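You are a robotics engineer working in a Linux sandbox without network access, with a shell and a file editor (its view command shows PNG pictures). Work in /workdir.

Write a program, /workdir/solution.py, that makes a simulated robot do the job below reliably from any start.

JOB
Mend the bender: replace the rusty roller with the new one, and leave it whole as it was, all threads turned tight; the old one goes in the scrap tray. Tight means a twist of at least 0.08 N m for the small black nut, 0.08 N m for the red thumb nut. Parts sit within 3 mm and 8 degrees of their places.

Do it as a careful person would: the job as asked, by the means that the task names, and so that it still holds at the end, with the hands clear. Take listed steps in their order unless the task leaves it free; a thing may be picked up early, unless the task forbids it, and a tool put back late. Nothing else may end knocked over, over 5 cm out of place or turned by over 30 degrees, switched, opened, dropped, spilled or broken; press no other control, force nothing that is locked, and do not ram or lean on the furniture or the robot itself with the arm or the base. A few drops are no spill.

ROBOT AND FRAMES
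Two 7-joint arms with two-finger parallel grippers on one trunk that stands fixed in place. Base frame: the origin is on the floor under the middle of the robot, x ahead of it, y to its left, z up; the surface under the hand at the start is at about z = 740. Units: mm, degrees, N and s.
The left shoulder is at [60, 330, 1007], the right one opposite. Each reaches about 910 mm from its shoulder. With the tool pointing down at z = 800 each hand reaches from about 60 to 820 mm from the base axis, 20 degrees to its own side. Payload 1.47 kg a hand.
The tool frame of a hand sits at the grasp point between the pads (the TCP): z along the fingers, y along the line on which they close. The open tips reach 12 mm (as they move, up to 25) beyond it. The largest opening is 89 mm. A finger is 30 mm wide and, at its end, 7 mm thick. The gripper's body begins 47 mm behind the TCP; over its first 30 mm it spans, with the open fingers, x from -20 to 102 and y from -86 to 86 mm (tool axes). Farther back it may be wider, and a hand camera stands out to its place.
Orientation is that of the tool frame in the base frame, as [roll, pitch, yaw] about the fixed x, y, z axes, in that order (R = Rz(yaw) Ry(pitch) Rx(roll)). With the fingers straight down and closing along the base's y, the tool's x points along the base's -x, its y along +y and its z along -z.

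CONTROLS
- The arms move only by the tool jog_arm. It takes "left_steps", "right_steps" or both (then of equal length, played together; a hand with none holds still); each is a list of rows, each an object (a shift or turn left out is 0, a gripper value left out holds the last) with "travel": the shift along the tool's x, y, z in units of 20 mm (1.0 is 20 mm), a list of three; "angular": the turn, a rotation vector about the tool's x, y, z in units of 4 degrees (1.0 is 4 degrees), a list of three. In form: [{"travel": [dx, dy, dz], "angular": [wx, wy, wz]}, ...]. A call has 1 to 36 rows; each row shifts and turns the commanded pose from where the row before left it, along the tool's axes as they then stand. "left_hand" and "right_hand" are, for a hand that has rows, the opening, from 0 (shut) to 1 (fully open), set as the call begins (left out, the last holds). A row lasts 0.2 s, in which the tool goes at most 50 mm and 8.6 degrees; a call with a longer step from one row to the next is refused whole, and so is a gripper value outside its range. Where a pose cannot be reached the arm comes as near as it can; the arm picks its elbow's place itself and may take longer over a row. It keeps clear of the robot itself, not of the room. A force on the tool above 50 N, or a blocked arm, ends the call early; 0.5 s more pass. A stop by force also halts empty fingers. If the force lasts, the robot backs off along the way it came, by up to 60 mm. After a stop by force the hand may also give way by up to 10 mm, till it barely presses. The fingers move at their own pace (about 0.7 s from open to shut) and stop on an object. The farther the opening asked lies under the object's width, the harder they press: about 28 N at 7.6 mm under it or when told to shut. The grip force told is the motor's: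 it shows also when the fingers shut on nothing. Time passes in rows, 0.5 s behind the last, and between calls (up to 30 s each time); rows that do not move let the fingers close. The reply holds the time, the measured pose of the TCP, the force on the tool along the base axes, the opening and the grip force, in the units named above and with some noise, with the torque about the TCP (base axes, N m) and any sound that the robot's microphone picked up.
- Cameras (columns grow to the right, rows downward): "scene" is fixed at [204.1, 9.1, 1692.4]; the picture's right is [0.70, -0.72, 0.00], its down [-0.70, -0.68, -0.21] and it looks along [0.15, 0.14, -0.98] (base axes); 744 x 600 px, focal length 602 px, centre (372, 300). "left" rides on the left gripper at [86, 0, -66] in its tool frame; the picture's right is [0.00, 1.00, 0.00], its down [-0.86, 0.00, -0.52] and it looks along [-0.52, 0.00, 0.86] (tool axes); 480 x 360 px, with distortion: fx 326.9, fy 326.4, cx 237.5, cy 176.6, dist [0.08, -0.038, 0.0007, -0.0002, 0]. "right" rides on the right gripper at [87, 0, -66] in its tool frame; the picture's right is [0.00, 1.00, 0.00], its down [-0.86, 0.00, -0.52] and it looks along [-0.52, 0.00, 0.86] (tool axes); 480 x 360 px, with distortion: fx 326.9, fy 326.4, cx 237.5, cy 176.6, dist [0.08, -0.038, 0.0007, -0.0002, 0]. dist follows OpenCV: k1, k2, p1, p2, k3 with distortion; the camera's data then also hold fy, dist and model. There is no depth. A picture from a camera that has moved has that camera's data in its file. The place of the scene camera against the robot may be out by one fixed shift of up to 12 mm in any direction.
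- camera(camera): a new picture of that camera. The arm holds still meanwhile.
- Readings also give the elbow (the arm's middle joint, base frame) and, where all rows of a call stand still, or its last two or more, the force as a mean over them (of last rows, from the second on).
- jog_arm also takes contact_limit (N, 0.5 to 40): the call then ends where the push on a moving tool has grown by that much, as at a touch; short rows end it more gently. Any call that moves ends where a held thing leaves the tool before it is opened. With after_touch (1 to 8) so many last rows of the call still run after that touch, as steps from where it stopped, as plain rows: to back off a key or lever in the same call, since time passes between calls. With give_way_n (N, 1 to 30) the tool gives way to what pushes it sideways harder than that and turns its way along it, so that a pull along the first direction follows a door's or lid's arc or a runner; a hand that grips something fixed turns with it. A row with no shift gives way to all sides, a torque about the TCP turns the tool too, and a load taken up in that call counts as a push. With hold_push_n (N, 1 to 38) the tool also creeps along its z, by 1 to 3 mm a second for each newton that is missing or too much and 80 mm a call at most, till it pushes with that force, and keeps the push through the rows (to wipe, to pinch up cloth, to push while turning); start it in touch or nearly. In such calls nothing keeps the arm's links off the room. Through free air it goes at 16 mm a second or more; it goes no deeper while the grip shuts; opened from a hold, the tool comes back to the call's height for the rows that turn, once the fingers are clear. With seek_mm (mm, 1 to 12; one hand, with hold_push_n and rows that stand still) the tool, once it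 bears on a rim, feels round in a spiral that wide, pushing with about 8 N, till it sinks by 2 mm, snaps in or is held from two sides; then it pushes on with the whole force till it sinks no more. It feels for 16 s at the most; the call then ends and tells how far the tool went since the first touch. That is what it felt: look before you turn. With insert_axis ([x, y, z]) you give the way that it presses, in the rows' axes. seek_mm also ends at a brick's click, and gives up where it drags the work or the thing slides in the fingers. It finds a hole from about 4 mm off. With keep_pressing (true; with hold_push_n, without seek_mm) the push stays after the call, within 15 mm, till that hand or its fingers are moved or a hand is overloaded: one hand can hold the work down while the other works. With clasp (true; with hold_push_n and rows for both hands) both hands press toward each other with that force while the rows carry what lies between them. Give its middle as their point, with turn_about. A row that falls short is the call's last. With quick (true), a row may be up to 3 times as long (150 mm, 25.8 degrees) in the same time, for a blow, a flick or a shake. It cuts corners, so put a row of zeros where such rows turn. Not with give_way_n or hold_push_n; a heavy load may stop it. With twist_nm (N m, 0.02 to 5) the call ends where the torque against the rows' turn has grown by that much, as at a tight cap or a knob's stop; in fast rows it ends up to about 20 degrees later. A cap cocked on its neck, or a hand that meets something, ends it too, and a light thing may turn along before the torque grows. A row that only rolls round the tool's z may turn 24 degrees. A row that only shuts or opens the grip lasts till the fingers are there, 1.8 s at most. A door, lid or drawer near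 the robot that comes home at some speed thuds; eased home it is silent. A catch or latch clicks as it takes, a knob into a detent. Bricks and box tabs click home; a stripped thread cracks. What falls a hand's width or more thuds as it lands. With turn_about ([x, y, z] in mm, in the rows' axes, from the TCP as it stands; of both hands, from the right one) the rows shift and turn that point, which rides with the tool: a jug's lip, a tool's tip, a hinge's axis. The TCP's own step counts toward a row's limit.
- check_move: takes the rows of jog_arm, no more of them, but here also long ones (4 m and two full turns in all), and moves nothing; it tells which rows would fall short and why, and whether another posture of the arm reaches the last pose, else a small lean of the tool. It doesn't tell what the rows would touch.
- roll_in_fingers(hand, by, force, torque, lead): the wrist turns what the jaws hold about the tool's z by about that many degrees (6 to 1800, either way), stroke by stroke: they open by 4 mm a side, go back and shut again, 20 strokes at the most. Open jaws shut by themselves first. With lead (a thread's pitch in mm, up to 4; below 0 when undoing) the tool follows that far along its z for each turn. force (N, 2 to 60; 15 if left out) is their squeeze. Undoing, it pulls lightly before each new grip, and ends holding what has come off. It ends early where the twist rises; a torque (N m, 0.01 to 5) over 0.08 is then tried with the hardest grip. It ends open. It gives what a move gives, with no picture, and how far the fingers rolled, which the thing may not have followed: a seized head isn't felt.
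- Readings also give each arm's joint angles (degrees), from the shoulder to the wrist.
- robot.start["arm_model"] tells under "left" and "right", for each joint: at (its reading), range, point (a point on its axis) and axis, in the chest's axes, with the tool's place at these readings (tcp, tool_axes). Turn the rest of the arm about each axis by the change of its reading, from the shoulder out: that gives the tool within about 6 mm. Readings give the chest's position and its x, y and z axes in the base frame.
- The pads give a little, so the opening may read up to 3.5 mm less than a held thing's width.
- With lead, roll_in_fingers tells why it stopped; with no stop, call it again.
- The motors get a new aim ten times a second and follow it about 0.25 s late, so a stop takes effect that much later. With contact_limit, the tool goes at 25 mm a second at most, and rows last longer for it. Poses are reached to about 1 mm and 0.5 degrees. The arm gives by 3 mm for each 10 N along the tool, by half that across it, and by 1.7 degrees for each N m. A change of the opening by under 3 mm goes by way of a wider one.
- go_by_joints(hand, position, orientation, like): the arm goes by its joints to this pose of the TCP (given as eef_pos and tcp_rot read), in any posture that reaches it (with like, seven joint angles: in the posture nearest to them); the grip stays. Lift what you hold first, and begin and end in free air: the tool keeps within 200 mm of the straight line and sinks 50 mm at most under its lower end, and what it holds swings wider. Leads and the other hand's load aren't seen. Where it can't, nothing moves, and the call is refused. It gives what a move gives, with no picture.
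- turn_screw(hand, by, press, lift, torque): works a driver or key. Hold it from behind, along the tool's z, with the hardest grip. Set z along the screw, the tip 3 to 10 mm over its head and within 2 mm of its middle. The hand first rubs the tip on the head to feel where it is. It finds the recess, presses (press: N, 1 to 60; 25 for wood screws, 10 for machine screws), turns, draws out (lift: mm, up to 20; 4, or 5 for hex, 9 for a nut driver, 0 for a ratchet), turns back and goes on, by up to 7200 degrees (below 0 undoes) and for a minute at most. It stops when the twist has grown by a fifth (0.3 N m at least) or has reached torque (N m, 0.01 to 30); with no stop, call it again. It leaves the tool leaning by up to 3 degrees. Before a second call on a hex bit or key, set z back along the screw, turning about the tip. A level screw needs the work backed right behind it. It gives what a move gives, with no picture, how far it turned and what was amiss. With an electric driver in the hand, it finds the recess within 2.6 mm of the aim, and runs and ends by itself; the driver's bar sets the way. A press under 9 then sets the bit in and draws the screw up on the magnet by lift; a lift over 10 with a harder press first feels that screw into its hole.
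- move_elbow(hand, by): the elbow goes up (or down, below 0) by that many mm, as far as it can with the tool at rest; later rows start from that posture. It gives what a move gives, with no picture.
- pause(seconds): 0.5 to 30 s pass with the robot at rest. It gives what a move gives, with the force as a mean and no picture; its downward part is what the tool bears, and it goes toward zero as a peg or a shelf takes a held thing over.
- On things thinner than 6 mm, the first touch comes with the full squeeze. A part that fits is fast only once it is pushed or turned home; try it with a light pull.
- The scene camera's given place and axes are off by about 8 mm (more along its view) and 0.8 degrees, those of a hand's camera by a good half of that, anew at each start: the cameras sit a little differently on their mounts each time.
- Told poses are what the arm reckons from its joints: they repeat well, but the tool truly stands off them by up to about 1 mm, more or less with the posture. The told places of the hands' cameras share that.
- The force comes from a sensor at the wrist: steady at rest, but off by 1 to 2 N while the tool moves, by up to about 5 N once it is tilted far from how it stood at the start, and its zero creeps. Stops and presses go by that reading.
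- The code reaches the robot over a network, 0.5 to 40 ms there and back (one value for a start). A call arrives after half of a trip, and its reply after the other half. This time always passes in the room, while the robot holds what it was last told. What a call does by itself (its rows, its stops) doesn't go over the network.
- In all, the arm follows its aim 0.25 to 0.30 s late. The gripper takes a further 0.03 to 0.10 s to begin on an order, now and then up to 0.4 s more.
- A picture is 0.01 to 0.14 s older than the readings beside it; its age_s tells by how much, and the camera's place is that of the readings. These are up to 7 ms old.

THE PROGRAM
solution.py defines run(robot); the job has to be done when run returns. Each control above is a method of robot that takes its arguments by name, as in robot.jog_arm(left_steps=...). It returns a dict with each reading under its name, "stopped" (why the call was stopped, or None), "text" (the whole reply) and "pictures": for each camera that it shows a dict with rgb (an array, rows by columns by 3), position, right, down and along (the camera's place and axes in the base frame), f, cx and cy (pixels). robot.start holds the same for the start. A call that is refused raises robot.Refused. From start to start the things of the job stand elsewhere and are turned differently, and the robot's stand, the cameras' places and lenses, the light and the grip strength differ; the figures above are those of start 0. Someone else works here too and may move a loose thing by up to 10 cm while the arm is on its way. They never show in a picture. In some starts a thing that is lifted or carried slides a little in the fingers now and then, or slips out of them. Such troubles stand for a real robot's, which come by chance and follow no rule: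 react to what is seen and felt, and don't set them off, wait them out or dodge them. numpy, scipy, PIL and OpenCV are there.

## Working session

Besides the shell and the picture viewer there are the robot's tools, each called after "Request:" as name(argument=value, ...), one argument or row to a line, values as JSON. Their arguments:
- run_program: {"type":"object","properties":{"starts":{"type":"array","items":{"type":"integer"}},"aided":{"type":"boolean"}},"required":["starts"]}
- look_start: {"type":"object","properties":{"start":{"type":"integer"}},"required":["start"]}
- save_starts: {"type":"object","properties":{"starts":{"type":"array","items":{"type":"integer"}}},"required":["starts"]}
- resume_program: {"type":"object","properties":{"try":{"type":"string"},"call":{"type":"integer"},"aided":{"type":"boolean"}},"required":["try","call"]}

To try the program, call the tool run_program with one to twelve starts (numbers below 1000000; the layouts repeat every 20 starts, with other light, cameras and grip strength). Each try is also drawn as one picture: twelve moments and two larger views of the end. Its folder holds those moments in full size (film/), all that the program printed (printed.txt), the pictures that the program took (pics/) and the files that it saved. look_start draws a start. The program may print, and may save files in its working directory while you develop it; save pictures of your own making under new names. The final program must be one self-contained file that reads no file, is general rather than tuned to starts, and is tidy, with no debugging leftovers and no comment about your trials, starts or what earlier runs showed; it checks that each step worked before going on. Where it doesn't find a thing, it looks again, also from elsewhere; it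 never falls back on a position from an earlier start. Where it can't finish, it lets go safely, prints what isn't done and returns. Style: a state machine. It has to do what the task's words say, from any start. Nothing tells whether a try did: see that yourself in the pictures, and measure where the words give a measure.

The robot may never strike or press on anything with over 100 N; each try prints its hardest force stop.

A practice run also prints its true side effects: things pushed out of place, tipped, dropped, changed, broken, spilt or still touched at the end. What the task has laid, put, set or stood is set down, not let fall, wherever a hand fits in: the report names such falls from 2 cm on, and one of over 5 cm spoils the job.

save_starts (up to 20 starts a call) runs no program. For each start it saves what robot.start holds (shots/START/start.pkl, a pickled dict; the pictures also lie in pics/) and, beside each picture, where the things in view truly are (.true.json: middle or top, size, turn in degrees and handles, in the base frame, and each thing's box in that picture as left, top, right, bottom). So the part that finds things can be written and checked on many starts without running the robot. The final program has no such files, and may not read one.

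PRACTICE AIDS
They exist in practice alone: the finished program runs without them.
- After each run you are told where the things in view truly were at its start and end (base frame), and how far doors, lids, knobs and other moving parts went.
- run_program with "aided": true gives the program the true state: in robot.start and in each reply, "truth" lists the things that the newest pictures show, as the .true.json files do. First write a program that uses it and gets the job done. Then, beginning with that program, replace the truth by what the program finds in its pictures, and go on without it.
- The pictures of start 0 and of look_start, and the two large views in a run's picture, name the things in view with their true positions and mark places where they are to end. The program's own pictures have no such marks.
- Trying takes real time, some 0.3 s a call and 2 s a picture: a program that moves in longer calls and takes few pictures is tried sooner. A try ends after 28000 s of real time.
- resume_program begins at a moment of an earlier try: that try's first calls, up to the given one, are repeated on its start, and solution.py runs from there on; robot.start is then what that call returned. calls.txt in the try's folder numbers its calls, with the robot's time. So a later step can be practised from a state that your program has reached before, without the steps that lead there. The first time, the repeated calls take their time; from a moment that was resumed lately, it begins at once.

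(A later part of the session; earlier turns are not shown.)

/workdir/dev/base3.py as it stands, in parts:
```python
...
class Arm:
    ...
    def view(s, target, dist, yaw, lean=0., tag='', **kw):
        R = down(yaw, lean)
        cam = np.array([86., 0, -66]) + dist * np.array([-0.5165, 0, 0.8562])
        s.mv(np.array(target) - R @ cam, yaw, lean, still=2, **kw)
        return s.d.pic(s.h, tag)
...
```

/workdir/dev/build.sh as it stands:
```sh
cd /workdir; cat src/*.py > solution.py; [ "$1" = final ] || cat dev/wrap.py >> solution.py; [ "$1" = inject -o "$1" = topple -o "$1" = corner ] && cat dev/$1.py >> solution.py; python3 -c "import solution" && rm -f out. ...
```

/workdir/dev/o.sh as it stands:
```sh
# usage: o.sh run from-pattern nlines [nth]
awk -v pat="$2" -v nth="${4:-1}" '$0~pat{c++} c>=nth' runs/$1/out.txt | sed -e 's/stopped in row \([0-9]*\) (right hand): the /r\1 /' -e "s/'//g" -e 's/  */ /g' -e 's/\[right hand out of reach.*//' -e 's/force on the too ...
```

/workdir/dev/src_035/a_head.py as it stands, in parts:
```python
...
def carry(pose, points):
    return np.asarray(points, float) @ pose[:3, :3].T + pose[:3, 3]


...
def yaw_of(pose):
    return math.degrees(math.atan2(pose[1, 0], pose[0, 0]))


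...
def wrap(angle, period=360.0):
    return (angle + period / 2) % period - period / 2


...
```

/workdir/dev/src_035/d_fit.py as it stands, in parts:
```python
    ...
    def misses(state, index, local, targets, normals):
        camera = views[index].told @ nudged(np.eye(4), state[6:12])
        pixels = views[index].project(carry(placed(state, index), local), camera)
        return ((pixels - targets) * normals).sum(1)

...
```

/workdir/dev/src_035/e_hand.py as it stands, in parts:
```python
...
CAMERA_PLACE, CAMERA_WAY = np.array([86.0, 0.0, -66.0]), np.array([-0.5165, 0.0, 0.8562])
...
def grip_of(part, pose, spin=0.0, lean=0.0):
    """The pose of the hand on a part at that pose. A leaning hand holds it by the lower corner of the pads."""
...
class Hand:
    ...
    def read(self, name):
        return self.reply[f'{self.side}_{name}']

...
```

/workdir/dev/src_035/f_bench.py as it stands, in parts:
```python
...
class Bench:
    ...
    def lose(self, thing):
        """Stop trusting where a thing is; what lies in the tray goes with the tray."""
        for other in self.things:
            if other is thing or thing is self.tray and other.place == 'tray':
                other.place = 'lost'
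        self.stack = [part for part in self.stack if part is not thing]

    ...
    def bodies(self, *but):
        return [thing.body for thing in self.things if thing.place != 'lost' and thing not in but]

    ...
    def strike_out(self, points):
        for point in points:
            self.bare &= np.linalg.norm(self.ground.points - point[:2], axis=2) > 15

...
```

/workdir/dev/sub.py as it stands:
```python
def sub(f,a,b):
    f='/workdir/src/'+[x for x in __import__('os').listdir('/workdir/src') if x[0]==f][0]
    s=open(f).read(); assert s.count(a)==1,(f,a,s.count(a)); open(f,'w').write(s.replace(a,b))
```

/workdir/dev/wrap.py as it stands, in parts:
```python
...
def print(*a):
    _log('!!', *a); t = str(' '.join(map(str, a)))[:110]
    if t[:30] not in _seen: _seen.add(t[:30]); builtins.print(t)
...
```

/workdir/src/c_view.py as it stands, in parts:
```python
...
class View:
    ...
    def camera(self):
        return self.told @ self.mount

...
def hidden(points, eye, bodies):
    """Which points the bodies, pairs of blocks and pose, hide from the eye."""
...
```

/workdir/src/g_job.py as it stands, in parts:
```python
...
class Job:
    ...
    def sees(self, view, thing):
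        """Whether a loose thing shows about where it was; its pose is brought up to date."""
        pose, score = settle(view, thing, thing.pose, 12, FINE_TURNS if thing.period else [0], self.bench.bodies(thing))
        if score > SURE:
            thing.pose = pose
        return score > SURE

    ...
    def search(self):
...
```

View /workdir/v/sheet.png

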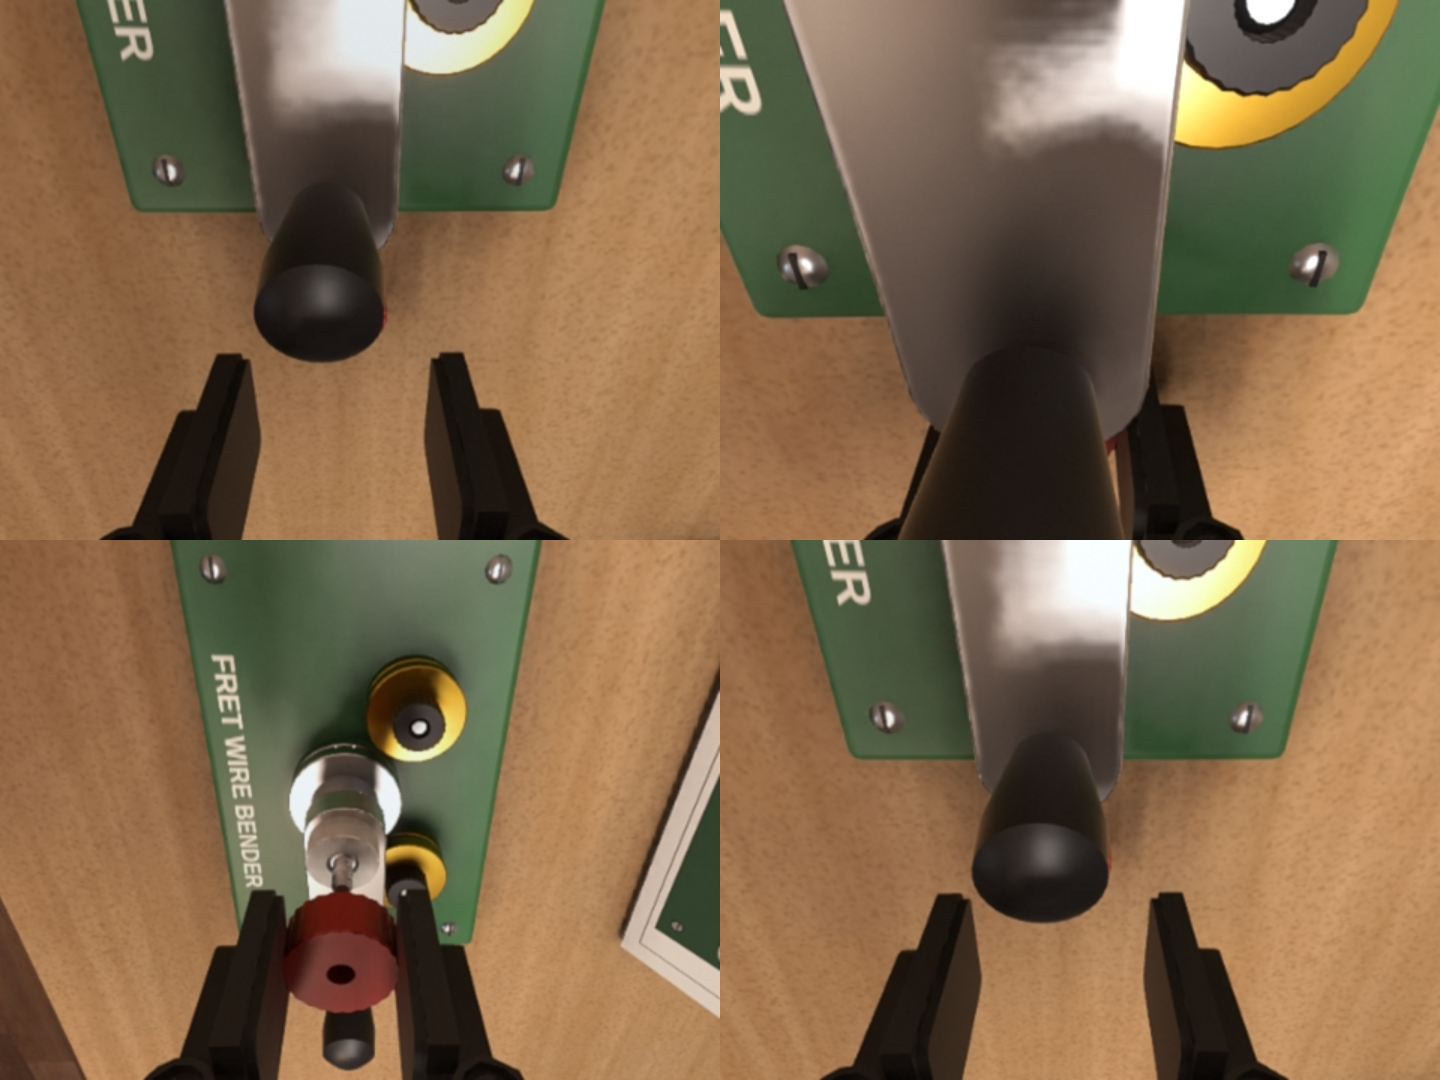

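```bash
cd /workdir && cp -r src dev/src_036 && cat > dev/e37.py <<'EOF'
import sys; sys.path.insert(0,'/workdir/dev')
from sub import sub
sub('f','''    def notice_moves(self, view):''','''    def hides(self, part, eye):
        """How much of a part the other things hide from the eye."""
        return hidden(carry(part.pose, part.skin), eye, self.bodies(part)).mean()

    def notice_moves(self, view):''')
sub('g','''        covered = hidden(carry(part.pose, part.skin), view.camera[:3, 3], self.bench.bodies(part))
        return covered.mean() > 0.5 or self.sees(view, part)
''','''        return self.bench.hides(part, view.camera[:3, 3]) > 0.5 or self.sees(view, part)
''')
sub('g','''            spins = sorted(spins, key=lambda spin: abs(wrap(yaw_of(pose) + spin - bench.crank_yaw)))
''','''            spins = sorted(spins, key=lambda spin: abs(wrap(yaw_of(pose) + spin - bench.crank_yaw)))
            spins.sort(key=lambda spin: bench.hides(part, carry(grip_of(part, pose, spin), CAMERA_PLACE)) > 0.3)
''')
sub('g','''        self.good_grasp = False
        self.misses = [] ''','''        self.good_grasp = False
        self.source = []                    # the points where the held part was taken up
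        self.misses = [] ''')
sub('g','''        self.misses.clear()
        self.held, self.grasp, self.good_grasp = part''','''        self.misses.clear()
        self.source = carry(part.pose, part.skin)
        self.held, self.grasp, self.good_grasp = part''')
sub('g','''                self.part = part
                bench.strike_out(carry(part.pose, part.skin))
''','''                self.part = part
''')
sub('g','''        if not self.good_grasp:
            bench.strike_out(carry(part.pose, part.skin))
        bench.lose(part)
''','''        bench.lose(part)
''')
sub('g','''        """Set the held part down on bare wood; where it meets something too early, try another place."""
        part, bench, hand = self.held, self.bench, self.hand
''','''        """Set the held part down on bare wood at a new place; where it meets something too early, try another."""
        part, bench, hand = self.held, self.bench, self.hand
        bench.strike_out(self.source)
''')
EOF
python3 dev/e37.py && sh dev/build.sh && awk 'length>120' src/*.py; python3 dev/story.py 036_start111; python3 dev/story.py 036_start118; cat src/a_head.py src/b_shapes.py
```

```text
1901 solution.py
== 036_start111
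#0 park_left_arm None | 
#1 find_bender None | 
#5 survey None | 
#14 measure_bender None | 
#34 search scrap tray | 
#43 search new roller | 
#51 unscrew red thumb nut | white 353 20 802 t2; red 353 20 825 t1
#62 lift red thumb nut | red 353 20 837 t1
#63 put_aside red thumb nut | red 461 19 747 t1
#72 take white spacer | 
#82 lift white spacer | white 354 20 837 t2
#83 put_aside white spacer | white 460 56 745 t2
#92 take crank | 
#100 lift crank | crank 354 -15 851 t4
#101 put_aside crank | crank 472 -53 760 t0
#110 take rusty roller | 
#119 lift rusty roller | rusty 353 20 850 t0
#120 scrap rusty roller | rusty 358 246 762 t0
#130 tighten_guides None | 
#145 take new roller | 
#153 lift new roller | new 484 111 770 t0
#154 put_on new roller | new 353 20 778 t0
#160 leave_on_post new roller | 
#164 take crank | 
#173 lift crank | crank 472 -54 772 t0
#174 put_on crank | crank 351 -15 805 t5; new 353 20 778 t0
#195 leave_on_post crank | 
#199 take white spacer | 
#208 lift white spacer | white 460 56 758 t0
#209 put_on white spacer | white 353 20 801 t1; crank 351 -14 806 t0
#214 leave_on_post white spacer | crank 351 -15 805 t5; white 353 20 802 t5
#218 take red thumb nut | 
#226 lift red thumb nut | red 462 19 758 t0
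#227 put_on red thumb nut | red 353 20 819 t0
#232 start_thread red thumb nut | red 353 20 819 t0
#235 screw_on red thumb nut | red 353 20 813 t0; white 353 20 802 t1; crank 351 -15 806 t2
#261 inspect None | 
#269 withdraw None !! The bender is mended and the rusty roller is in the scrap | 
== 036_start118
#0 park_left_arm None | 
#1 find_bender None | 
#5 survey None | 
#14 measure_bender None | 
#34 search scrap tray | 
#43 search new roller | 
#51 unscrew red thumb nut | white 353 20 802 t4; red 354 20 825 t1
#62 lift red thumb nut | red 353 20 838 t1
#63 put_aside red thumb nut | red 449 20 747 t1
#72 take white spacer | white 353 20 802 t2
#82 lift white spacer | white 354 19 838 t2
#83 put_aside white spacer | white 472 69 745 t2
#92 take crank | 
#100 lift crank | crank 354 -14 851 t4
#101 put_aside crank | crank 351 -136 760 t0
#110 take rusty roller | 
#117 lift rusty roller | rusty 354 20 850 t0
#118 scrap rusty roller | rusty 399 222 762 t0
#128 tighten_guides None | 
#143 take new roller | 
#151 lift new roller | new 502 -10 770 t0
#152 put_on new roller | new 353 20 778 t0
#158 leave_on_post new roller | 
#162 take crank | 
#169 lift crank | crank 351 -135 773 t0
#170 put_on crank !! put_on: the crank has slid in the fingers | crank 352 -15 851 t4
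#173 recover crank | 
#173 put_aside crank | crank 469 -62 760 t0
#188 take crank | 
#195 lift crank | crank 470 -62 772 t0
#196 put_on crank | crank 353 -14 806 t0
#203 leave_on_post crank | crank 353 -15 805 t5
#207 take white spacer | 
#216 lift white spacer | white 473 69 757 t0
#217 put_on white spacer | white 353 20 801 t1; crank 353 -14 806 t0
#234 leave_on_post white spacer | crank 353 -15 805 t5; white 353 20 802 t4
#238 take red thumb nut | 
#248 lift red thumb nut | red 448 19 759 t0
#249 put_on red thumb nut !! put_on: the red thumb nut has slid in the fingers | red 354 21 840 t0
#252 recover red thumb nut | 
#252 put_aside red thumb nut | red 447 20 747 t0
#263 take red thumb nut | 
#271 lift red thumb nut | red 447 20 759 t0
#272 put_on red thumb nut | red 353 20 819 t0
#277 start_thread red thumb nut | red 353 20 819 t0
#280 screw_on red thumb nut | red 353 20 813 t0; white 353 20 802 t1; crank 353 -14 805 t2
#306 inspect None | 
#314 withdraw None !! The bender is mended and the rusty roller is in the scrap | 
"""Mend the fret wire bender: swap the rusty roller for the new one and build it up again.

The right arm does the work and its hand camera does the looking; the left arm is parked.
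Lengths are in mm, angles in degrees, poses are 4 x 4 matrices in the base frame.
"""
import contextlib
import itertools
import math
from dataclasses import dataclass, replace

import cv2
import numpy as np
from scipy import ndimage
from scipy.spatial.transform import Rotation


# ---------------------------------------------------------------- geometry

def turn(axis, angle):
    return Rotation.from_euler(axis, angle, degrees=True).as_matrix()


def pose_of(place, rotation=np.eye(3)):
    pose = np.eye(4)
    pose[:3, :3], pose[:3, 3] = rotation, place
    return pose


def upright(x, y, z, yaw=0.0):
    return pose_of([x, y, z], turn('z', yaw))


def carry(pose, points):
    return np.asarray(points, float) @ pose[:3, :3].T + pose[:3, 3]


def nudged(pose, step):
    """The pose shifted by step[:3] and turned by step[3:], both in its own axes."""
    return pose @ pose_of(step[:3], Rotation.from_rotvec(step[3:], degrees=True).as_matrix())


def shifted(pose, shift):
    return pose_of(pose[:3, 3] + shift, pose[:3, :3])


def raised(pose, rise):
    return shifted(pose, [0, 0, rise])


def yaw_of(pose):
    return math.degrees(math.atan2(pose[1, 0], pose[0, 0]))


def tilt_of(pose):
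    return math.degrees(math.acos(np.clip(pose[2, 2], -1, 1)))


def wrap(angle, period=360.0):
    return (angle + period / 2) % period - period / 2


def heading(angle):
    return np.array([math.cos(math.radians(angle)), math.sin(math.radians(angle)), 0.0])


def hand_axes(yaw, lean=0.0):
    """Fingers down; at yaw 0 the camera is on the robot's side, and lean tips them towards it."""
    return turn('z', yaw) @ np.diag([-1.0, 1.0, -1.0]) @ turn('y', lean)


def unlikeness(a, b):
    """How far two poses are apart, a degree counting about as much as a millimetre."""
    return np.abs(a - b)[:3].max(0) @ [30, 30, 30, 1]


def gap(a, b):
    """Level distance between two points."""
    return math.hypot(a[0] - b[0], a[1] - b[1])


# ---------------------------------------------------------------- shapes

ASKEW = 9.0             # least tilt of a part that does not count as upright
TOPPLED = 60.0          # least tilt from which it does not fall back on its foot


class Block:
    """An upright prism with rounded corners, open at the top if it has a wall.

    A hole only adds its rims to a shape's edges.
    """

    def __init__(self, half_x, half_y, corner, low, high, x=0.0, y=0.0, hole=False, wall=0.0):
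        self.core = np.array([half_x - corner, half_y - corner])
        self.middle, self.corner = np.array([x, y], float), corner
        self.low, self.high, self.hole, self.wall = low, high, hole, wall
        spacing = float(np.clip((half_x + half_y) / 12, 1.0, 4.0))
        count = max(2, round(math.pi / 2 * corner / spacing))
        points, normals = [], []
        for side, sign in enumerate([(1, 1), (-1, 1), (-1, -1), (1, -1)]):
            outward, along = heading(90 * side)[:2], heading(90 * side + 90)[:2]
            half = self.core[(side + 1) % 2]
            for at in np.linspace(-half, half, round(2 * half / spacing) + 2)[1:-1]:
                points.append(outward * (self.core[side % 2] + corner) + along * at)
                normals.append(outward)
            for angle in 90 * (side + (np.arange(count) + 0.5) / count):
                points.append(self.core * sign + corner * heading(angle)[:2])
                normals.append(heading(angle)[:2])
        self.outline, self.normals = np.array(points) + self.middle, np.array(normals)
        self.levels = np.linspace(low, high, max(1, round((high - low) / spacing)) + 2)[1:-1]

    def beside(self, points):
        """Signed distance of points from the block's outline, as seen from above."""
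        q = np.abs(points[..., :2] - self.middle) - self.core
        return np.linalg.norm(np.maximum(q, 0), axis=-1) + np.minimum(q.max(-1), 0) - self.corner

    def distance(self, points):
        """Signed distance of points from the block's skin."""
        side, below = self.beside(points), self.low - points[..., 2]
        solid = np.maximum(side, np.maximum(below, points[..., 2] - self.high))
        return np.maximum(solid, np.minimum(-side, -below) - self.wall) if self.wall else solid

    def rims(self, every=1):
        outline = self.outline[::every]
        return np.vstack([np.c_[outline, np.full(len(outline), z)] for z in (self.low, self.high)])

    def lifted(self, rise):
        halves = self.core + self.corner
        return Block(*halves, self.corner, self.low + rise, self.high + rise, *self.middle, self.hole)

    def edges(self, eye):
        """Points on the rims and on the two contour lines seen from eye, with their tangents."""
        tangents = np.c_[-self.normals[:, 1], self.normals[:, 0], np.zeros(len(self.normals))]
        points = [np.c_[self.outline, np.full(len(self.outline), z)] for z in {self.low, self.high}]
        ways = [tangents] * len(points)
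        facing = ((eye[:2] - self.outline) * self.normals).sum(1)
        for i in np.flatnonzero(facing * np.roll(facing, -1) < 0) if not self.hole else []:
            j = (i + 1) % len(facing)
            share = facing[i] / (facing[i] - facing[j])
            at = self.outline[i] * (1 - share) + self.outline[j] * share
            points.append(np.c_[np.tile(at, (len(self.levels), 1)), self.levels])
            ways.append(np.tile([0.0, 0.0, 1.0], (len(self.levels), 1)))
        return np.vstack(points), np.vstack(ways)


def disc(radius, low, high, x=0.0, y=0.0, hole=False):
    return Block(radius, radius, radius, low, high, x, y, hole)


@dataclass
class Hold:
    """Where the fingertips go on a part, along its x and over its foot, and its width there."""
    along: float
    over: float
    width: float


@dataclass(eq=False)
class Thing:
    """A thing of the job. Its own axes have their origin in its foot, on the axis of its hole."""
    name: str
    colour: str
    blocks: list
    period: float = 0.0        # it looks the same after a turn by this much; 0 if it is round
    holds: tuple = ()          # how it is held; the last one serves when it has toppled
    seat: float = 0.0          # height of its foot over the table when it is home on the post
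    side_tilt: float = 90.0    # its tilt when it lies on its side
    place: str = 'lost'        # post, hand, loose, tray or lost
    pose: np.ndarray = None
    toppled: bool = False

    @property
    def hold(self):
        return self.holds[-1 if self.toppled else 0]

    @property
    def width(self):
        return self.hold.width

    @property
    def body(self):
        return self.blocks, self.pose

    @property
    def is_askew(self):
        return tilt_of(self.pose) > ASKEW

    @property
    def height(self):
        return max(block.high for block in self.blocks)

    @property
    def flip(self):
        """The half turn, in its own axes, that puts its top where its foot was."""
        return pose_of([0, 0, self.height], turn('x', 180))

    @property
    def skin(self):
        """Points on its rims, in its own axes."""
        return np.vstack([block.rims(3) for block in self.blocks if not block.hole])

    @property
    def middle(self):
        """The middle of its lowest block, in its own axes."""
        return np.r_[self.blocks[0].middle, self.blocks[0].high / 2]


PLATE_TOP = 20.0
POST_TOP = 79.0
THREAD_START, PITCH = 73.2, 1.0
TRAY_FLOOR = 4.0
GUIDES = [(22.95, -32.95), (22.95, 32.95)]
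GUIDE_NUT_FOOT, GUIDE_NUT_TOP = 34.5, 43.3


def make_bender():
    blocks = [Block(52.6, 83.5, 3, 0, PLATE_TOP, 3.5)]
    for x, y in GUIDES:
        blocks += [disc(15.7, 20.3, 33.9, x, y), disc(7.6, GUIDE_NUT_FOOT, GUIDE_NUT_TOP, x, y),
                   disc(2.2, 42.8, 42.8, x, y, hole=True)]
    blocks += [disc(3.9, PLATE_TOP, 66), disc(2.7, 66, POST_TOP)]
    return Thing('bender', 'green', blocks, period=360)


def make_tray():
    return Thing('scrap tray', 'yellow', [Block(55, 55, 8, 0, 28, wall=3.5)], period=90)


def make_roller(name, colour):
    blocks = [disc(19.55, 0, 13.8), disc(11.85, 13.8, 26.2), Block(6.9, 6.9, 0.3, 26.2, 35.6),
              disc(4.15, 0, 35.6, hole=True)]
    holds = Hold(0, 28.0, 14.0), Hold(0, -8.0, 39.1)
    return Thing(name, colour, blocks, period=90, holds=holds, seat=20.0, side_tilt=120)


def make_crank():
    blocks = [Block(48.3, 12.7, 12.6, 0, 10, 34.7), disc(8.8, 10, 38, 69.7),
              Block(7.45, 7.45, 0.3, 0, 10, hole=True)]
    holds = Hold(20, 2.0, 25.8), Hold(69.7, 16.0, 17.6)
    return Thing('crank', 'pale', blocks, period=360, holds=holds, seat=46.3, side_tilt=98)


def make_spacer():
    blocks = [disc(10.7, 0.4, 9.6), disc(4.25, 0.4, 9.6, hole=True)]
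    return Thing('white spacer', 'pale', blocks, holds=(Hold(0, 2.5, 21.5),), seat=56.7)


def make_nut():
    blocks = [disc(13.4, 0, 12.8), disc(3.2, 0, 12.8, hole=True)]
    return Thing('red thumb nut', 'red', blocks, holds=(Hold(0, 2.5, 27.3),), seat=67.1)
```

```bash
cd /workdir && sh dev/o.sh 036_start111 "STATE put_on crank" 50 | cut -c1-200; echo ......; sh dev/o.sh 036_start118 "STATE take crank" 32 2 | cut -c1-200; echo .....; sh dev/o.sh 036_start118 "STATE put_on white" 40 | cut -c1-200
```

```text
STATE put_on crank cpu 24
 #175 jog_ 4 t413 [471.4 -39.2 845.4 -89.5 -0.1 0.1] F [-0.6, 0.9, -0.2] Mz 0.02 op 25.9 J7 -48.9 
 TRUTH crank [472.0, -55.0, 837.0] -90.0 tilt 5 [813.0, 861.0]
 #176 jog_ 9 t416 [353.8 -0.4 858.8 -89.7 -0. 0.1] F [-0.6, 1.0, 0.0] Mz 0.02 op 25.9 J7 -40.1 
 TRUTH crank [354.0, -16.0, 850.0] -90.0 tilt 5 [826.0, 875.0]
 #177 pic 35
 look_at_post [353.15 20.4 740. ] yaw 0.3 tilt 0.0
 seen_in_hand crank [18.83 0.28 27.1 ] (was [19.91 0.13 27.1 ]) q 0.61
 #178 jog_ 6 t418 [352.7 1. 848.8 -89.7 0.1 0.1] F [-0.6, 1.0, -0.1] Mz 0.02 op 25.9 J7 -39.0 
 TRUTH crank [353.0, -14.0, 840.0] -90.0 tilt 5 [816.0, 865.0]
 #179 jog_ 25 t422 [353. 1.8 822.9 -89.7 0.1 0.1] F [-0.6, 0.3, 0.9] Mz 0.02 op 25.9 J7 -36.8 {give_way_n: 1, contact_limit: 7} r21 TOUCH
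 TRUTH crank [353.0, -14.0, 814.0] -90.0 tilt 5 [790.0, 839.0]
 #180 jog_ 8 t424 [353.5 2.5 822.8 -89.6 -0.1 0.4] F [-0.6, 0.3, 1.2] Mz 0.01 op 25.9 J7 -36.9 {give_way_n: 1, contact_limit: 11} r6 TOUCH
 #181 jog_ 2 t424 [354.8 1.7 825.4 -87.1 0. -0.3] F [-0.6, 1.1, 0.0] Mz 0.02 op 25.9 J7 -39.1 
 TRUTH crank [356.0, -14.0, 817.0] -87.0 tilt 4 [793.0, 841.0]
 #182 jog_ 9 t426 [355.1 1.9 823. -87.1 0. -0.3] F [-0.6, 0.4, 1.0] Mz 0.02 op 25.9 J7 -38.9 {give_way_n: 1, contact_limit: 7} r5 TOUCH
 TRUTH crank [356.0, -14.0, 814.0] -87.0 tilt 4 [790.0, 839.0]
 #183 jog_ 8 t427 [355.7 2.7 823. -87.1 0. -0.3] F [-0.6, 0.5, 1.1] Mz 0.02 op 25.9 J7 -38.8 {give_way_n: 1, contact_limit: 11} r5 TOUCH
 #184 jog_ 3 t428 [353. 1.9 825.5 -92.5 -0.1 -0. ] F [-0.4, 0.9, -0.1] Mz 0.01 op 25.9 J7 -33.9 
 TRUTH crank [352.0, -14.0, 817.0] -93.0 tilt 5 [793.0, 841.0]
 #185 jog_ 10 t430 [352.9 2.6 823.1 -92.4 -0.1 -0. ] F [-0.8, 0.4, 1.2] Mz 0.02 op 25.9 J7 -33.6 {give_way_n: 1, contact_limit: 7} r6 TOUCH
 TRUTH crank [352.0, -13.0, 814.0] -92.0 tilt 5 [790.0, 839.0]
 #186 jog_ 8 t432 [353.7 3.3 822.9 -92.4 -0.1 -0. ] F [-1.0, 0.5, 1.3] Mz 0.02 op 25.9 J7 -33.5 {give_way_n: 1, contact_limit: 11} r5 TOUCH
 #187 jog_ 2 t432 [352.4 2.2 825.3 -89.8 -0.1 0. ] F [-0.7, 1.1, 0.1] Mz 0.02 op 25.9 J7 -36.5 
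 TRUTH crank [352.0, -13.0, 817.0] -90.0 tilt 5 [792.0, 841.0]
 #188 jog_ 9 t434 [353. 2.8 822.8 -89.8 -0.1 0. ] F [-0.5, 0.7, 1.1] Mz 0.03 op 25.9 J7 -36.2 {give_way_n: 1, contact_limit: 7} r5 TOUCH
 TRUTH crank [353.0, -13.0, 814.0] -90.0 tilt 5 [790.0, 839.0]
 #189 jog_ 8 t435 [353.4 3.3 822.9 -89.8 -0.1 0. ] F [-0.7, 0.2, 1.1] Mz 0.03 op 25.9 J7 -36.2 {give_way_n: 1, contact_limit: 11} r5 TOUCH
 #190 jog_ 2 t436 [353.1 1. 824.9 -86.6 -0.1 0.1] F [-0.5, 1.0, -0.3] Mz 0.01 op 25.9 J7 -40.0 
 TRUTH crank [354.0, -15.0, 816.0] -87.0 tilt 5 [792.0, 841.0]
 #191 jog_ 9 t438 [353.5 1.8 822.8 -86.6 -0.1 0.1] F [-0.8, 0.6, 0.6] Mz 0.02 op 25.9 J7 -39.7 {give_way_n: 1, contact_limit: 7} r5 TOUCH
 TRUTH crank [354.0, -14.0, 814.0] -87.0 tilt 5 [790.0, 839.0]
 #192 jog_ 8 t439 [354.2 2. 823.1 -86.6 -0.1 0.1] F [-0.7, 0.4, 1.1] Mz 0.02 op 25.9 J7 -39.6 {give_way_n: 1, contact_limit: 11} r5 TOUCH
 #193 jog_ 2 t440 [351.4 0.8 825.6 -92.7 -0. 0.2] F [-0.7, 1.3, -0.4] Mz 0.02 op 25.9 J7 -34.1 
 TRUTH crank [351.0, -15.0, 817.0] -93.0 tilt 5 [793.0, 842.0]
 #194 jog_ 10 t442 [352. 0.3 821.8 -92.7 -0. 0.1] F [-0.1, 0.4, 0.9] Mz 0.02 op 25.9 J7 -33.9 {give_way_n: 1, contact_limit: 7} r6 TOUCH
 TRUTH crank [351.0, -15.0, 813.0] -93.0 tilt 5 [789.0, 838.0]
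 #195 jog_ 7 t444 [351.5 0. 813.3 -92.7 -0. 0.2] F [-0.8, 0.3, 2.8] Mz 0.03 op 25.9 J7 -33.1 {give_way_n: 1, contact_limit: 11} 
 TRUTH new roller [353.0, 20.0, 778.0] -3.0 tilt 0 [760.0, 796.0]
 TRUTH crank [351.0, -15.0, 805.0] -93.0 tilt 5 [780.0, 829.0]
STATE leave_on_post crank cpu 25
 #196 jog_ 1 t444 [351.5 0.2 812.5 -92.7 -0. 0.2] F [-0.6, 0.9, 0.5] Mz 0.02 op 40.4 J7 -33.0 {right_hand: 0.45} 
 #197 jog_ 5 t446 [351.5 -0.3 851.7 -92.7 -0. 0.2] F [-0.4, 0.6, 0.5] Mz 0.02 op 40.4 J7 -36.5 
 #198 pic 36
 look_at_post [353.17 20.21 740. ] yaw 0.3 tilt 0.0
 seen_on_post crank [352.74 20.03 786.82] yaw -92.6 tilt 2.7 q 0.56
STATE take white spacer cpu 25
 #201 jog_ 1 t448 [351.1 -0.6 858.4 -92.7 -0. 0.2] F [-0.4, 0.8, 0.1] Mz 0.01 op 40.4 J7 -37.0 
 #202 jog_ 4 t449 [460.4 56.9 857.8 -89.9 0.1 -0.3] F [-0.5, 1.2, 0.6] Mz 0.02 op 40.4 J7 -37.0 
 #203 jog_ 4 t451 [459.9 56.5 810.6 -89.9 0.1 -0.3] F [-0.6, 0.7, 0.5] Mz 0.02 op 35.5 J7 -35.3 {right_hand: 0.4} 
......
STATE take crank cpu 24
 #164 jog_ 6 t415 [ 351.2 -122. 810.3 -90.2 0.2 0. ] F [-0.3, 0.6, -0.3] Mz -0.02 op 39.5 J7 -56.8 {right_hand: 0.45} 
 #165 pic 33
 settle crank [ 351.32 -102.04 739.8 ] yaw -90.2 tilt 0.0 q 0.73
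 #166 jog_ 1 t416 [ 351.2 -121.6 805.1 -90.2 0.2 0. ] F [-0.2, 0.7, -0.4] Mz -0.02 op 39.5 J7 -56.3 
 #167 jog_ 10 t419 [ 351. -121.8 765.8 -90.2 0.2 0. ] F [-0.5, 0.5, -0.2] Mz -0.01 op 39.5 J7 -51.6 {contact_limit: 5} 
 #168 jog_ 1 t420 [ 351. -121.8 765.8 -90.2 0.2 0. ] F [0.0, 0.1, -0.1] Mz 0.0 op 26.0 J7 -51.7 {right_hand: 0.0} 
 #169 pic 34
 seen_in_hand crank [19.55 0.84 26. ] (was [19.76 0. 26. ]) q 0.88
STATE lift crank cpu 24
 #170 jog_ 3 t421 [ 351.3 -121.4 778.4 -90.2 0.2 0.1] F [0.0, 0.2, -1.3] Mz -0.02 op 26.0 J7 -53.4 {contact_limit: 15} 
 TRUTH crank [351.0, -135.0, 773.0] -90.0 tilt 0 [753.0, 794.0]
STATE put_on crank cpu 24
 #171 jog_ 4 t423 [ 351.5 -121.8 844.1 -90.2 0.2 0. ] F [-0.4, 0.3, -1.2] Mz -0.02 op 26.0 J7 -58.7 
 TRUTH crank [351.0, -137.0, 837.0] -90.0 tilt 4 [813.0, 861.0]
 #172 jog_ 9 t425 [352.5 -0.2 858.2 -90.2 0.2 0. ] F [-0.3, 0.2, -0.8] Mz -0.02 op 26.0 J7 -39.6 
 TRUTH crank [352.0, -15.0, 851.0] -90.0 tilt 4 [827.0, 875.0]
 #173 pic 35
 look_at_post [353.82 19.57 739.8 ] yaw -0.1 tilt 0.0
 seen_in_hand crank [17.96 1.14 26. ] (was [19.55 0.84 26. ]) q 0.70
!! put_on: the crank has slid in the fingers
STATE recover crank cpu 25
STATE put_aside crank cpu 25
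 #175 jog_ 7 t427 [ 351.4 -124.6 843.6 -90.2 0.2 0.1] F [-0.6, 0.5, -0.9] Mz -0.02 op 26.0 J7 -59.1 
 TRUTH crank [351.0, -141.0, 835.0] -90.0 tilt 8 [808.0, 861.0]
 #176 jog_ 5 t429 [ 351.1 -123.7 795.7 -90.2 0.2 0. ] F [-0.2, 0.5, -1.1] Mz -0.03 op 26.0 J7 -55.8 
 TRUTH crank [351.0, -140.0, 787.0] -90.0 tilt 7 [760.0, 813.0]
 #177 pic 36
 #178 jog_ 22 t432 [ 350.9 -123.7 775.2 -90.2 0.2 0. ] F [-0.2, 0.4, 0.2] Mz -0.02 op 26.0 J7 -53.3 {contact_limit: 2.5} r15 TOUCH
 TRUTH crank [351.0, -140.0, 766.0] -90.0 tilt 7 [740.0, 793.0]
 #180 jog_ 2 t434 [ 351.3 -123.8 811.9 -90.2 0.1 0.2] F [-0.1, 0.3, -0.7] Mz -0.02 op 26.0 J7 -57.3 
 TRUTH crank [351.0, -140.0, 803.0] -90.0 tilt 8 [776.0, 830.0]
.....
STATE put_on white spacer cpu 27
 #218 jog_ 3 t479 [472. 68.2 837.9 -90.3 0.1 -0.1] F [-0.2, 0.3, -0.1] Mz -0.03 op 21.3 J7 -37.3 
 TRUTH white spacer [472.0, 68.0, 815.0] 30.0 tilt 0 [810.0, 820.0]
 #219 jog_ 9 t482 [352.9 19.8 859.3 -90.3 0.1 -0.1] F [0.1, 0.7, 0.1] Mz -0.03 op 21.3 J7 -36.5 
 TRUTH white spacer [353.0, 20.0, 836.0] 30.0 tilt 0 [832.0, 841.0]
 #220 pic 45
 look_at_post [353.67 19.6 739.8 ] yaw -0.0 tilt 0.0
 seen_in_hand white spacer [-0.02 1.09 28. ] (was [ 0.51 0.92 28. ]) q 0.79
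 #221 jog_ 6 t484 [353.4 19.6 849.2 -90.3 0.1 -0.1] F [0.2, 0.5, -0.2] Mz -0.03 op 21.3 J7 -35.8 
 TRUTH white spacer [353.0, 20.0, 826.0] 30.0 tilt 0 [821.0, 831.0]
 #222 jog_ 18 t487 [353.3 20. 833.6 -90.3 0.1 -0.1] F [-0.3, 0.2, 0.4] Mz -0.02 op 21.3 J7 -34.8 {give_way_n: 1, contact_limit: 7} r14 TOUCH
 TRUTH white spacer [353.0, 20.0, 810.0] 30.0 tilt 0 [806.0, 815.0]
 #223 jog_ 8 t488 [353. 19.9 833.2 -90.3 0.1 -0.1] F [-1.1, 0.0, 0.2] Mz -0.03 op 21.3 J7 -34.8 {give_way_n: 1, contact_limit: 11} r5 TOUCH
 #224 jog_ 2 t489 [354. 20.4 835.3 -90.3 0.1 -0.1] F [-0.1, 0.4, -0.2] Mz -0.03 op 21.3 J7 -34.9 
 TRUTH white spacer [354.0, 21.0, 812.0] 30.0 tilt 0 [808.0, 817.0]
 #225 jog_ 9 t491 [354.2 20.2 833.8 -90.3 0.1 -0.1] F [-0.5, -0.3, 0.8] Mz -0.02 op 21.3 J7 -34.8 {give_way_n: 1, contact_limit: 7} r5 TOUCH
 #226 jog_ 8 t492 [354.2 20.5 833.9 -90.3 0.1 -0.1] F [-0.5, 0.2, 0.7] Mz -0.02 op 21.3 J7 -34.8 {give_way_n: 1, contact_limit: 11} r5 TOUCH
 #227 jog_ 2 t493 [352.4 20.8 836.4 -90.3 0. -0.1] F [-0.5, 0.7, -0.4] Mz -0.03 op 21.3 J7 -34.8 
 TRUTH white spacer [352.0, 21.0, 813.0] 30.0 tilt 0 [809.0, 818.0]
 #228 jog_ 9 t494 [352.6 20.8 833.6 -90.3 0.1 -0.1] F [-0.4, 0.0, 1.3] Mz -0.03 op 21.3 J7 -34.7 {give_way_n: 1, contact_limit: 7} r5 TOUCH
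 TRUTH white spacer [353.0, 21.0, 811.0] 30.0 tilt 0 [806.0, 815.0]
 #229 jog_ 8 t496 [352.6 20.5 833.2 -90.3 0.1 -0.1] F [-0.6, -0.1, 0.3] Mz -0.03 op 21.3 J7 -34.7 {give_way_n: 1, contact_limit: 11} r6 TOUCH
 #230 jog_ 2 t497 [353. 20.4 835.6 -90.3 0. -0.1] F [-0.1, 0.5, 0.1] Mz -0.02 op 21.3 J7 -34.9 
 TRUTH white spacer [353.0, 21.0, 813.0] 30.0 tilt 1 [808.0, 818.0]
 #231 jog_ 9 t499 [353.2 20.4 833.3 -90.3 0.1 -0.1] F [-0.1, 0.3, 0.5] Mz -0.03 op 21.3 J7 -34.7 {give_way_n: 1, contact_limit: 7} r6 TOUCH
 TRUTH white spacer [353.0, 21.0, 810.0] 30.0 tilt 1 [805.0, 815.0]
 #232 jog_ 7 t500 [353.1 20.4 833.2 -90.3 0.1 -0.1] F [-0.6, -0.1, 0.8] Mz -0.02 op 21.3 J7 -34.7 {give_way_n: 1, contact_limit: 11} r5 TOUCH
 #233 jog_ 2 t501 [352.1 19.8 835.3 -90.3 0.1 -0.1] F [-0.1, 0.4, -0.2] Mz -0.05 op 21.3 J7 -34.9 
 TRUTH white spacer [352.0, 20.0, 812.0] 30.0 tilt 1 [807.0, 817.0]
 #234 jog_ 9 t503 [352.6 20.1 824. -90.3 0. 0. ] F [-0.1, 0.3, 3.0] Mz -0.04 op 21.3 J7 -34.1 {give_way_n: 1, contact_limit: 7} 
 TRUTH crank [353.0, -14.0, 806.0] -90.0 tilt 0 [786.0, 827.0]
 TRUTH white spacer [353.0, 20.0, 801.0] 30.0 tilt 1 [796.0, 806.0]
STATE leave_on_post white spacer cpu 27
 #235 jog_ 1 t504 [352.6 19.7 823. -90.3 0. -0.1] F [-0.2, 0.1, 0.0] Mz -0.03 op 35.6 J7 -34.0 {right_hand: 0.4} 
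 TRUTH crank [353.0, -15.0, 805.0] -90.0 tilt 5 [780.0, 829.0]
 TRUTH white spacer [353.0, 20.0, 802.0] 30.0 tilt 4 [796.0, 808.0]
 #236 jog_ 5 t506 [352.2 20. 862.8 -90.3 0. 0. ] F [0.0, 0.5, 0.1] Mz -0.04 op 35.6 J7 -36.7 
 #237 pic 46
 look_at_post [353.72 19.53 739.8 ] yaw -0.1 tilt 0.0
 seen_on_post white spacer [353.62 19.45 797.36] yaw -90.3 tilt 0.0 q 0.61
```

```bash
cd /workdir && cat > dev/t37.py <<'EOF'
import glob,re,pickle
for d in sorted(glob.glob('runs/03[2-6]_*')):
    try: L=open(d+'/out.txt').read().split('\n')
    except: continue
    out=[]; st=None; tilt=0; n=0
    for l in L:
        if l.startswith('STATE'):
            if st and st.startswith('put_on'): out.append('%s:t%d/p%d'%(st[7:10],tmax,n//2))
            st=l[6:]; n=0; tmax=0; seen=False
        elif st and st.startswith('put_on'):
            m=re.search(r'TRUTH %s.* tilt (\d+)'%st[7:10],l)
            if m and not seen: tmax=int(m.group(1))
            if 'pic' in l: seen=True
            if 'give_way' in l: n+=1
    print(d[5:],' '.join(out)[:170])
EOF
python3 dev/t37.py
```

```text
032_start40 new:t0/p1 cra:t0/p0 whi:t180/p0 red:t0/p0
032_start42 new:t0/p1 cra:t0/p0 whi:t0/p0 red:t0/p0
032_start44 new:t0/p1 cra:t0/p0 whi:t180/p0 red:t0/p0
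032_start45 new:t0/p1 cra:t0/p0 whi:t0/p0
032_start46 new:t0/p1 cra:t0/p0 whi:t180/p0 red:t180/p0 red:t0/p0
032_start48 new:t0/p1 cra:t0/p0 whi:t0/p0 red:t0/p1
033_start61 new:t0/p1 cra:t20/p0 cra:t0/p0 whi:t0/p1 red:t0/p0
033_start62 new:t0/p1 cra:t22/p0 cra:t0/p0 cra:t0/p0 whi:t0/p4 red:t0/p0
033_start63 new:t0/p1 cra:t0/p0 whi:t0/p0 red:t0/p0
033_start67 new:t1/p1 cra:t0/p0 whi:t0/p0 red:t0/p0
033_start68 new:t0/p1 cra:t0/p0 whi:t0/p1 red:t0/p0
033_start69 new:t0/p1 cra:t0/p0 whi:t0/p1 red:t0/p1
033_start71 new:t0/p1 cra:t0/p0 whi:t0/p0 red:t0/p0
033_start74 new:t0/p1 cra:t0/p0 whi:t0/p1 red:t0/p0
033_start75 new:t0/p1 cra:t0/p0 whi:t0/p0 red:t0/p0
033_start77 new:t0/p1 cra:t98/p0 cra:t0/p0 whi:t0/p1 red:t0/p0
033_start80 new:t0/p1 cra:t0/p0 whi:t0/p1 red:t0/p0
033_start82 new:t0/p1 cra:t0/p1 whi:t0/p0 red:t0/p0
034_start81 
034_start83 new:t0/p1 cra:t15/p0 cra:t0/p0 whi:t0/p1 red:t0/p0
034_start84 new:t0/p15 new:t0/p1 cra:t0/p0 cra:t0/p0
034_start85 new:t0/p0 new:t0/p0 new:t0/p1 cra:t0/p0 cra:t0/p0 cra:t2/p0 whi:t0/p1 red:t0/p0
034_start87 new:t0/p1 cra:t0/p0 cra:t0/p0 cra:t0/p0 cra:t0/p0 cra:t3/p1 whi:t0/p0 red:t0/p0
034_start90 new:t0/p15 new:t0/p15 new:t0/p1 cra:t0/p0 cra:t0/p0 cra:t98/p0 cra:t1/p0 cra:t0/p0 whi:t0/p0 red:t0/p0
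034_start91 new:t0/p1 cra:t22/p0 cra:t0/p0 cra:t0/p1 whi:t0/p0 red:t0/p0
034_start93 new:t0/p1 cra:t98/p0 cra:t0/p0 whi:t0/p0 red:t0/p0
034_start95 new:t0/p0 new:t0/p1 cra:t0/p0 cra:t0/p0 whi:t0/p1 red:t0/p1
034_start97 new:t0/p1 cra:t31/p0 cra:t0/p0 whi:t0/p2 red:t0/p0
035_start100 new:t0/p1 cra:t0/p0 whi:t0/p0 red:t0/p0
035_start101 new:t0/p1 cra:t0/p0 cra:t0/p0 whi:t0/p5 red:t0/p1
035_start102 new:t0/p1 cra:t0/p0 whi:t0/p0 red:t0/p0
035_start103 new:t0/p1 cra:t1/p0 whi:t0/p0 red:t0/p0
035_start104 new:t0/p1 cra:t0/p0 whi:t0/p1 red:t0/p0
035_start105 new:t0/p0 new:t1/p1 cra:t0/p0 whi:t0/p0 red:t0/p0
035_start106 new:t0/p1 cra:t0/p0 whi:t0/p0 red:t0/p0
035_start107 new:t0/p1 cra:t0/p0 whi:t0/p0 red:t0/p1
035_start81 new:t0/p1 cra:t0/p0 whi:t0/p0 red:t0/p4
035_start84 new:t0/p1 cra:t0/p0 whi:t0/p0 red:t0/p0
035_start90 new:t0/p1 cra:t1/p0 whi:t1/p0 whi:t0/p0 red:t0/p0
035_start97 new:t0/p1 cra:t0/p0 whi:t0/p0 red:t0/p0
036_start108 new:t0/p1 cra:t0/p0 whi:t0/p0 red:t0/p0
036_start109 new:t0/p1 cra:t0/p1 whi:t0/p0 red:t0/p0
036_start110 new:t0/p1 cra:t0/p0 whi:t0/p0 red:t0/p0
036_start111 new:t0/p1 cra:t5/p6 whi:t1/p0 red:t0/p0
036_start112 new:t0/p1 cra:t0/p0 whi:t0/p0 red:t0/p1
036_start113 new:t0/p1 cra:t0/p0 whi:t0/p0 red:t0/p0
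036_start114 new:t0/p1 cra:t0/p0 whi:t0/p1 red:t0/p0
036_start115 new:t0/p1 cra:t0/p0 whi:t0/p0 red:t0/p0
036_start116 new:t0/p1 cra:t0/p0 whi:t0/p0 red:t0/p0
036_start117 new:t0/p1 cra:t0/p0 whi:t0/p1 red:t0/p0 red:t0/p0 red:t0/p0 red:t0/p0 red:t0/p0 red:t0/p0 red:t0/p0 red:t0/p0 red:t0/p0 red:t0/p0 red:t0/p0 red:t0/p0 red:t0/p0 red:t0/p0 
036_start118 new:t0/p1 cra:t4/p0 cra:t0/p0 whi:t0/p4 red:t0/p0 red:t0/p0
036_start119 new:t0/p1 cra:t0/p0 whi:t0/p0 red:t0/p0
```

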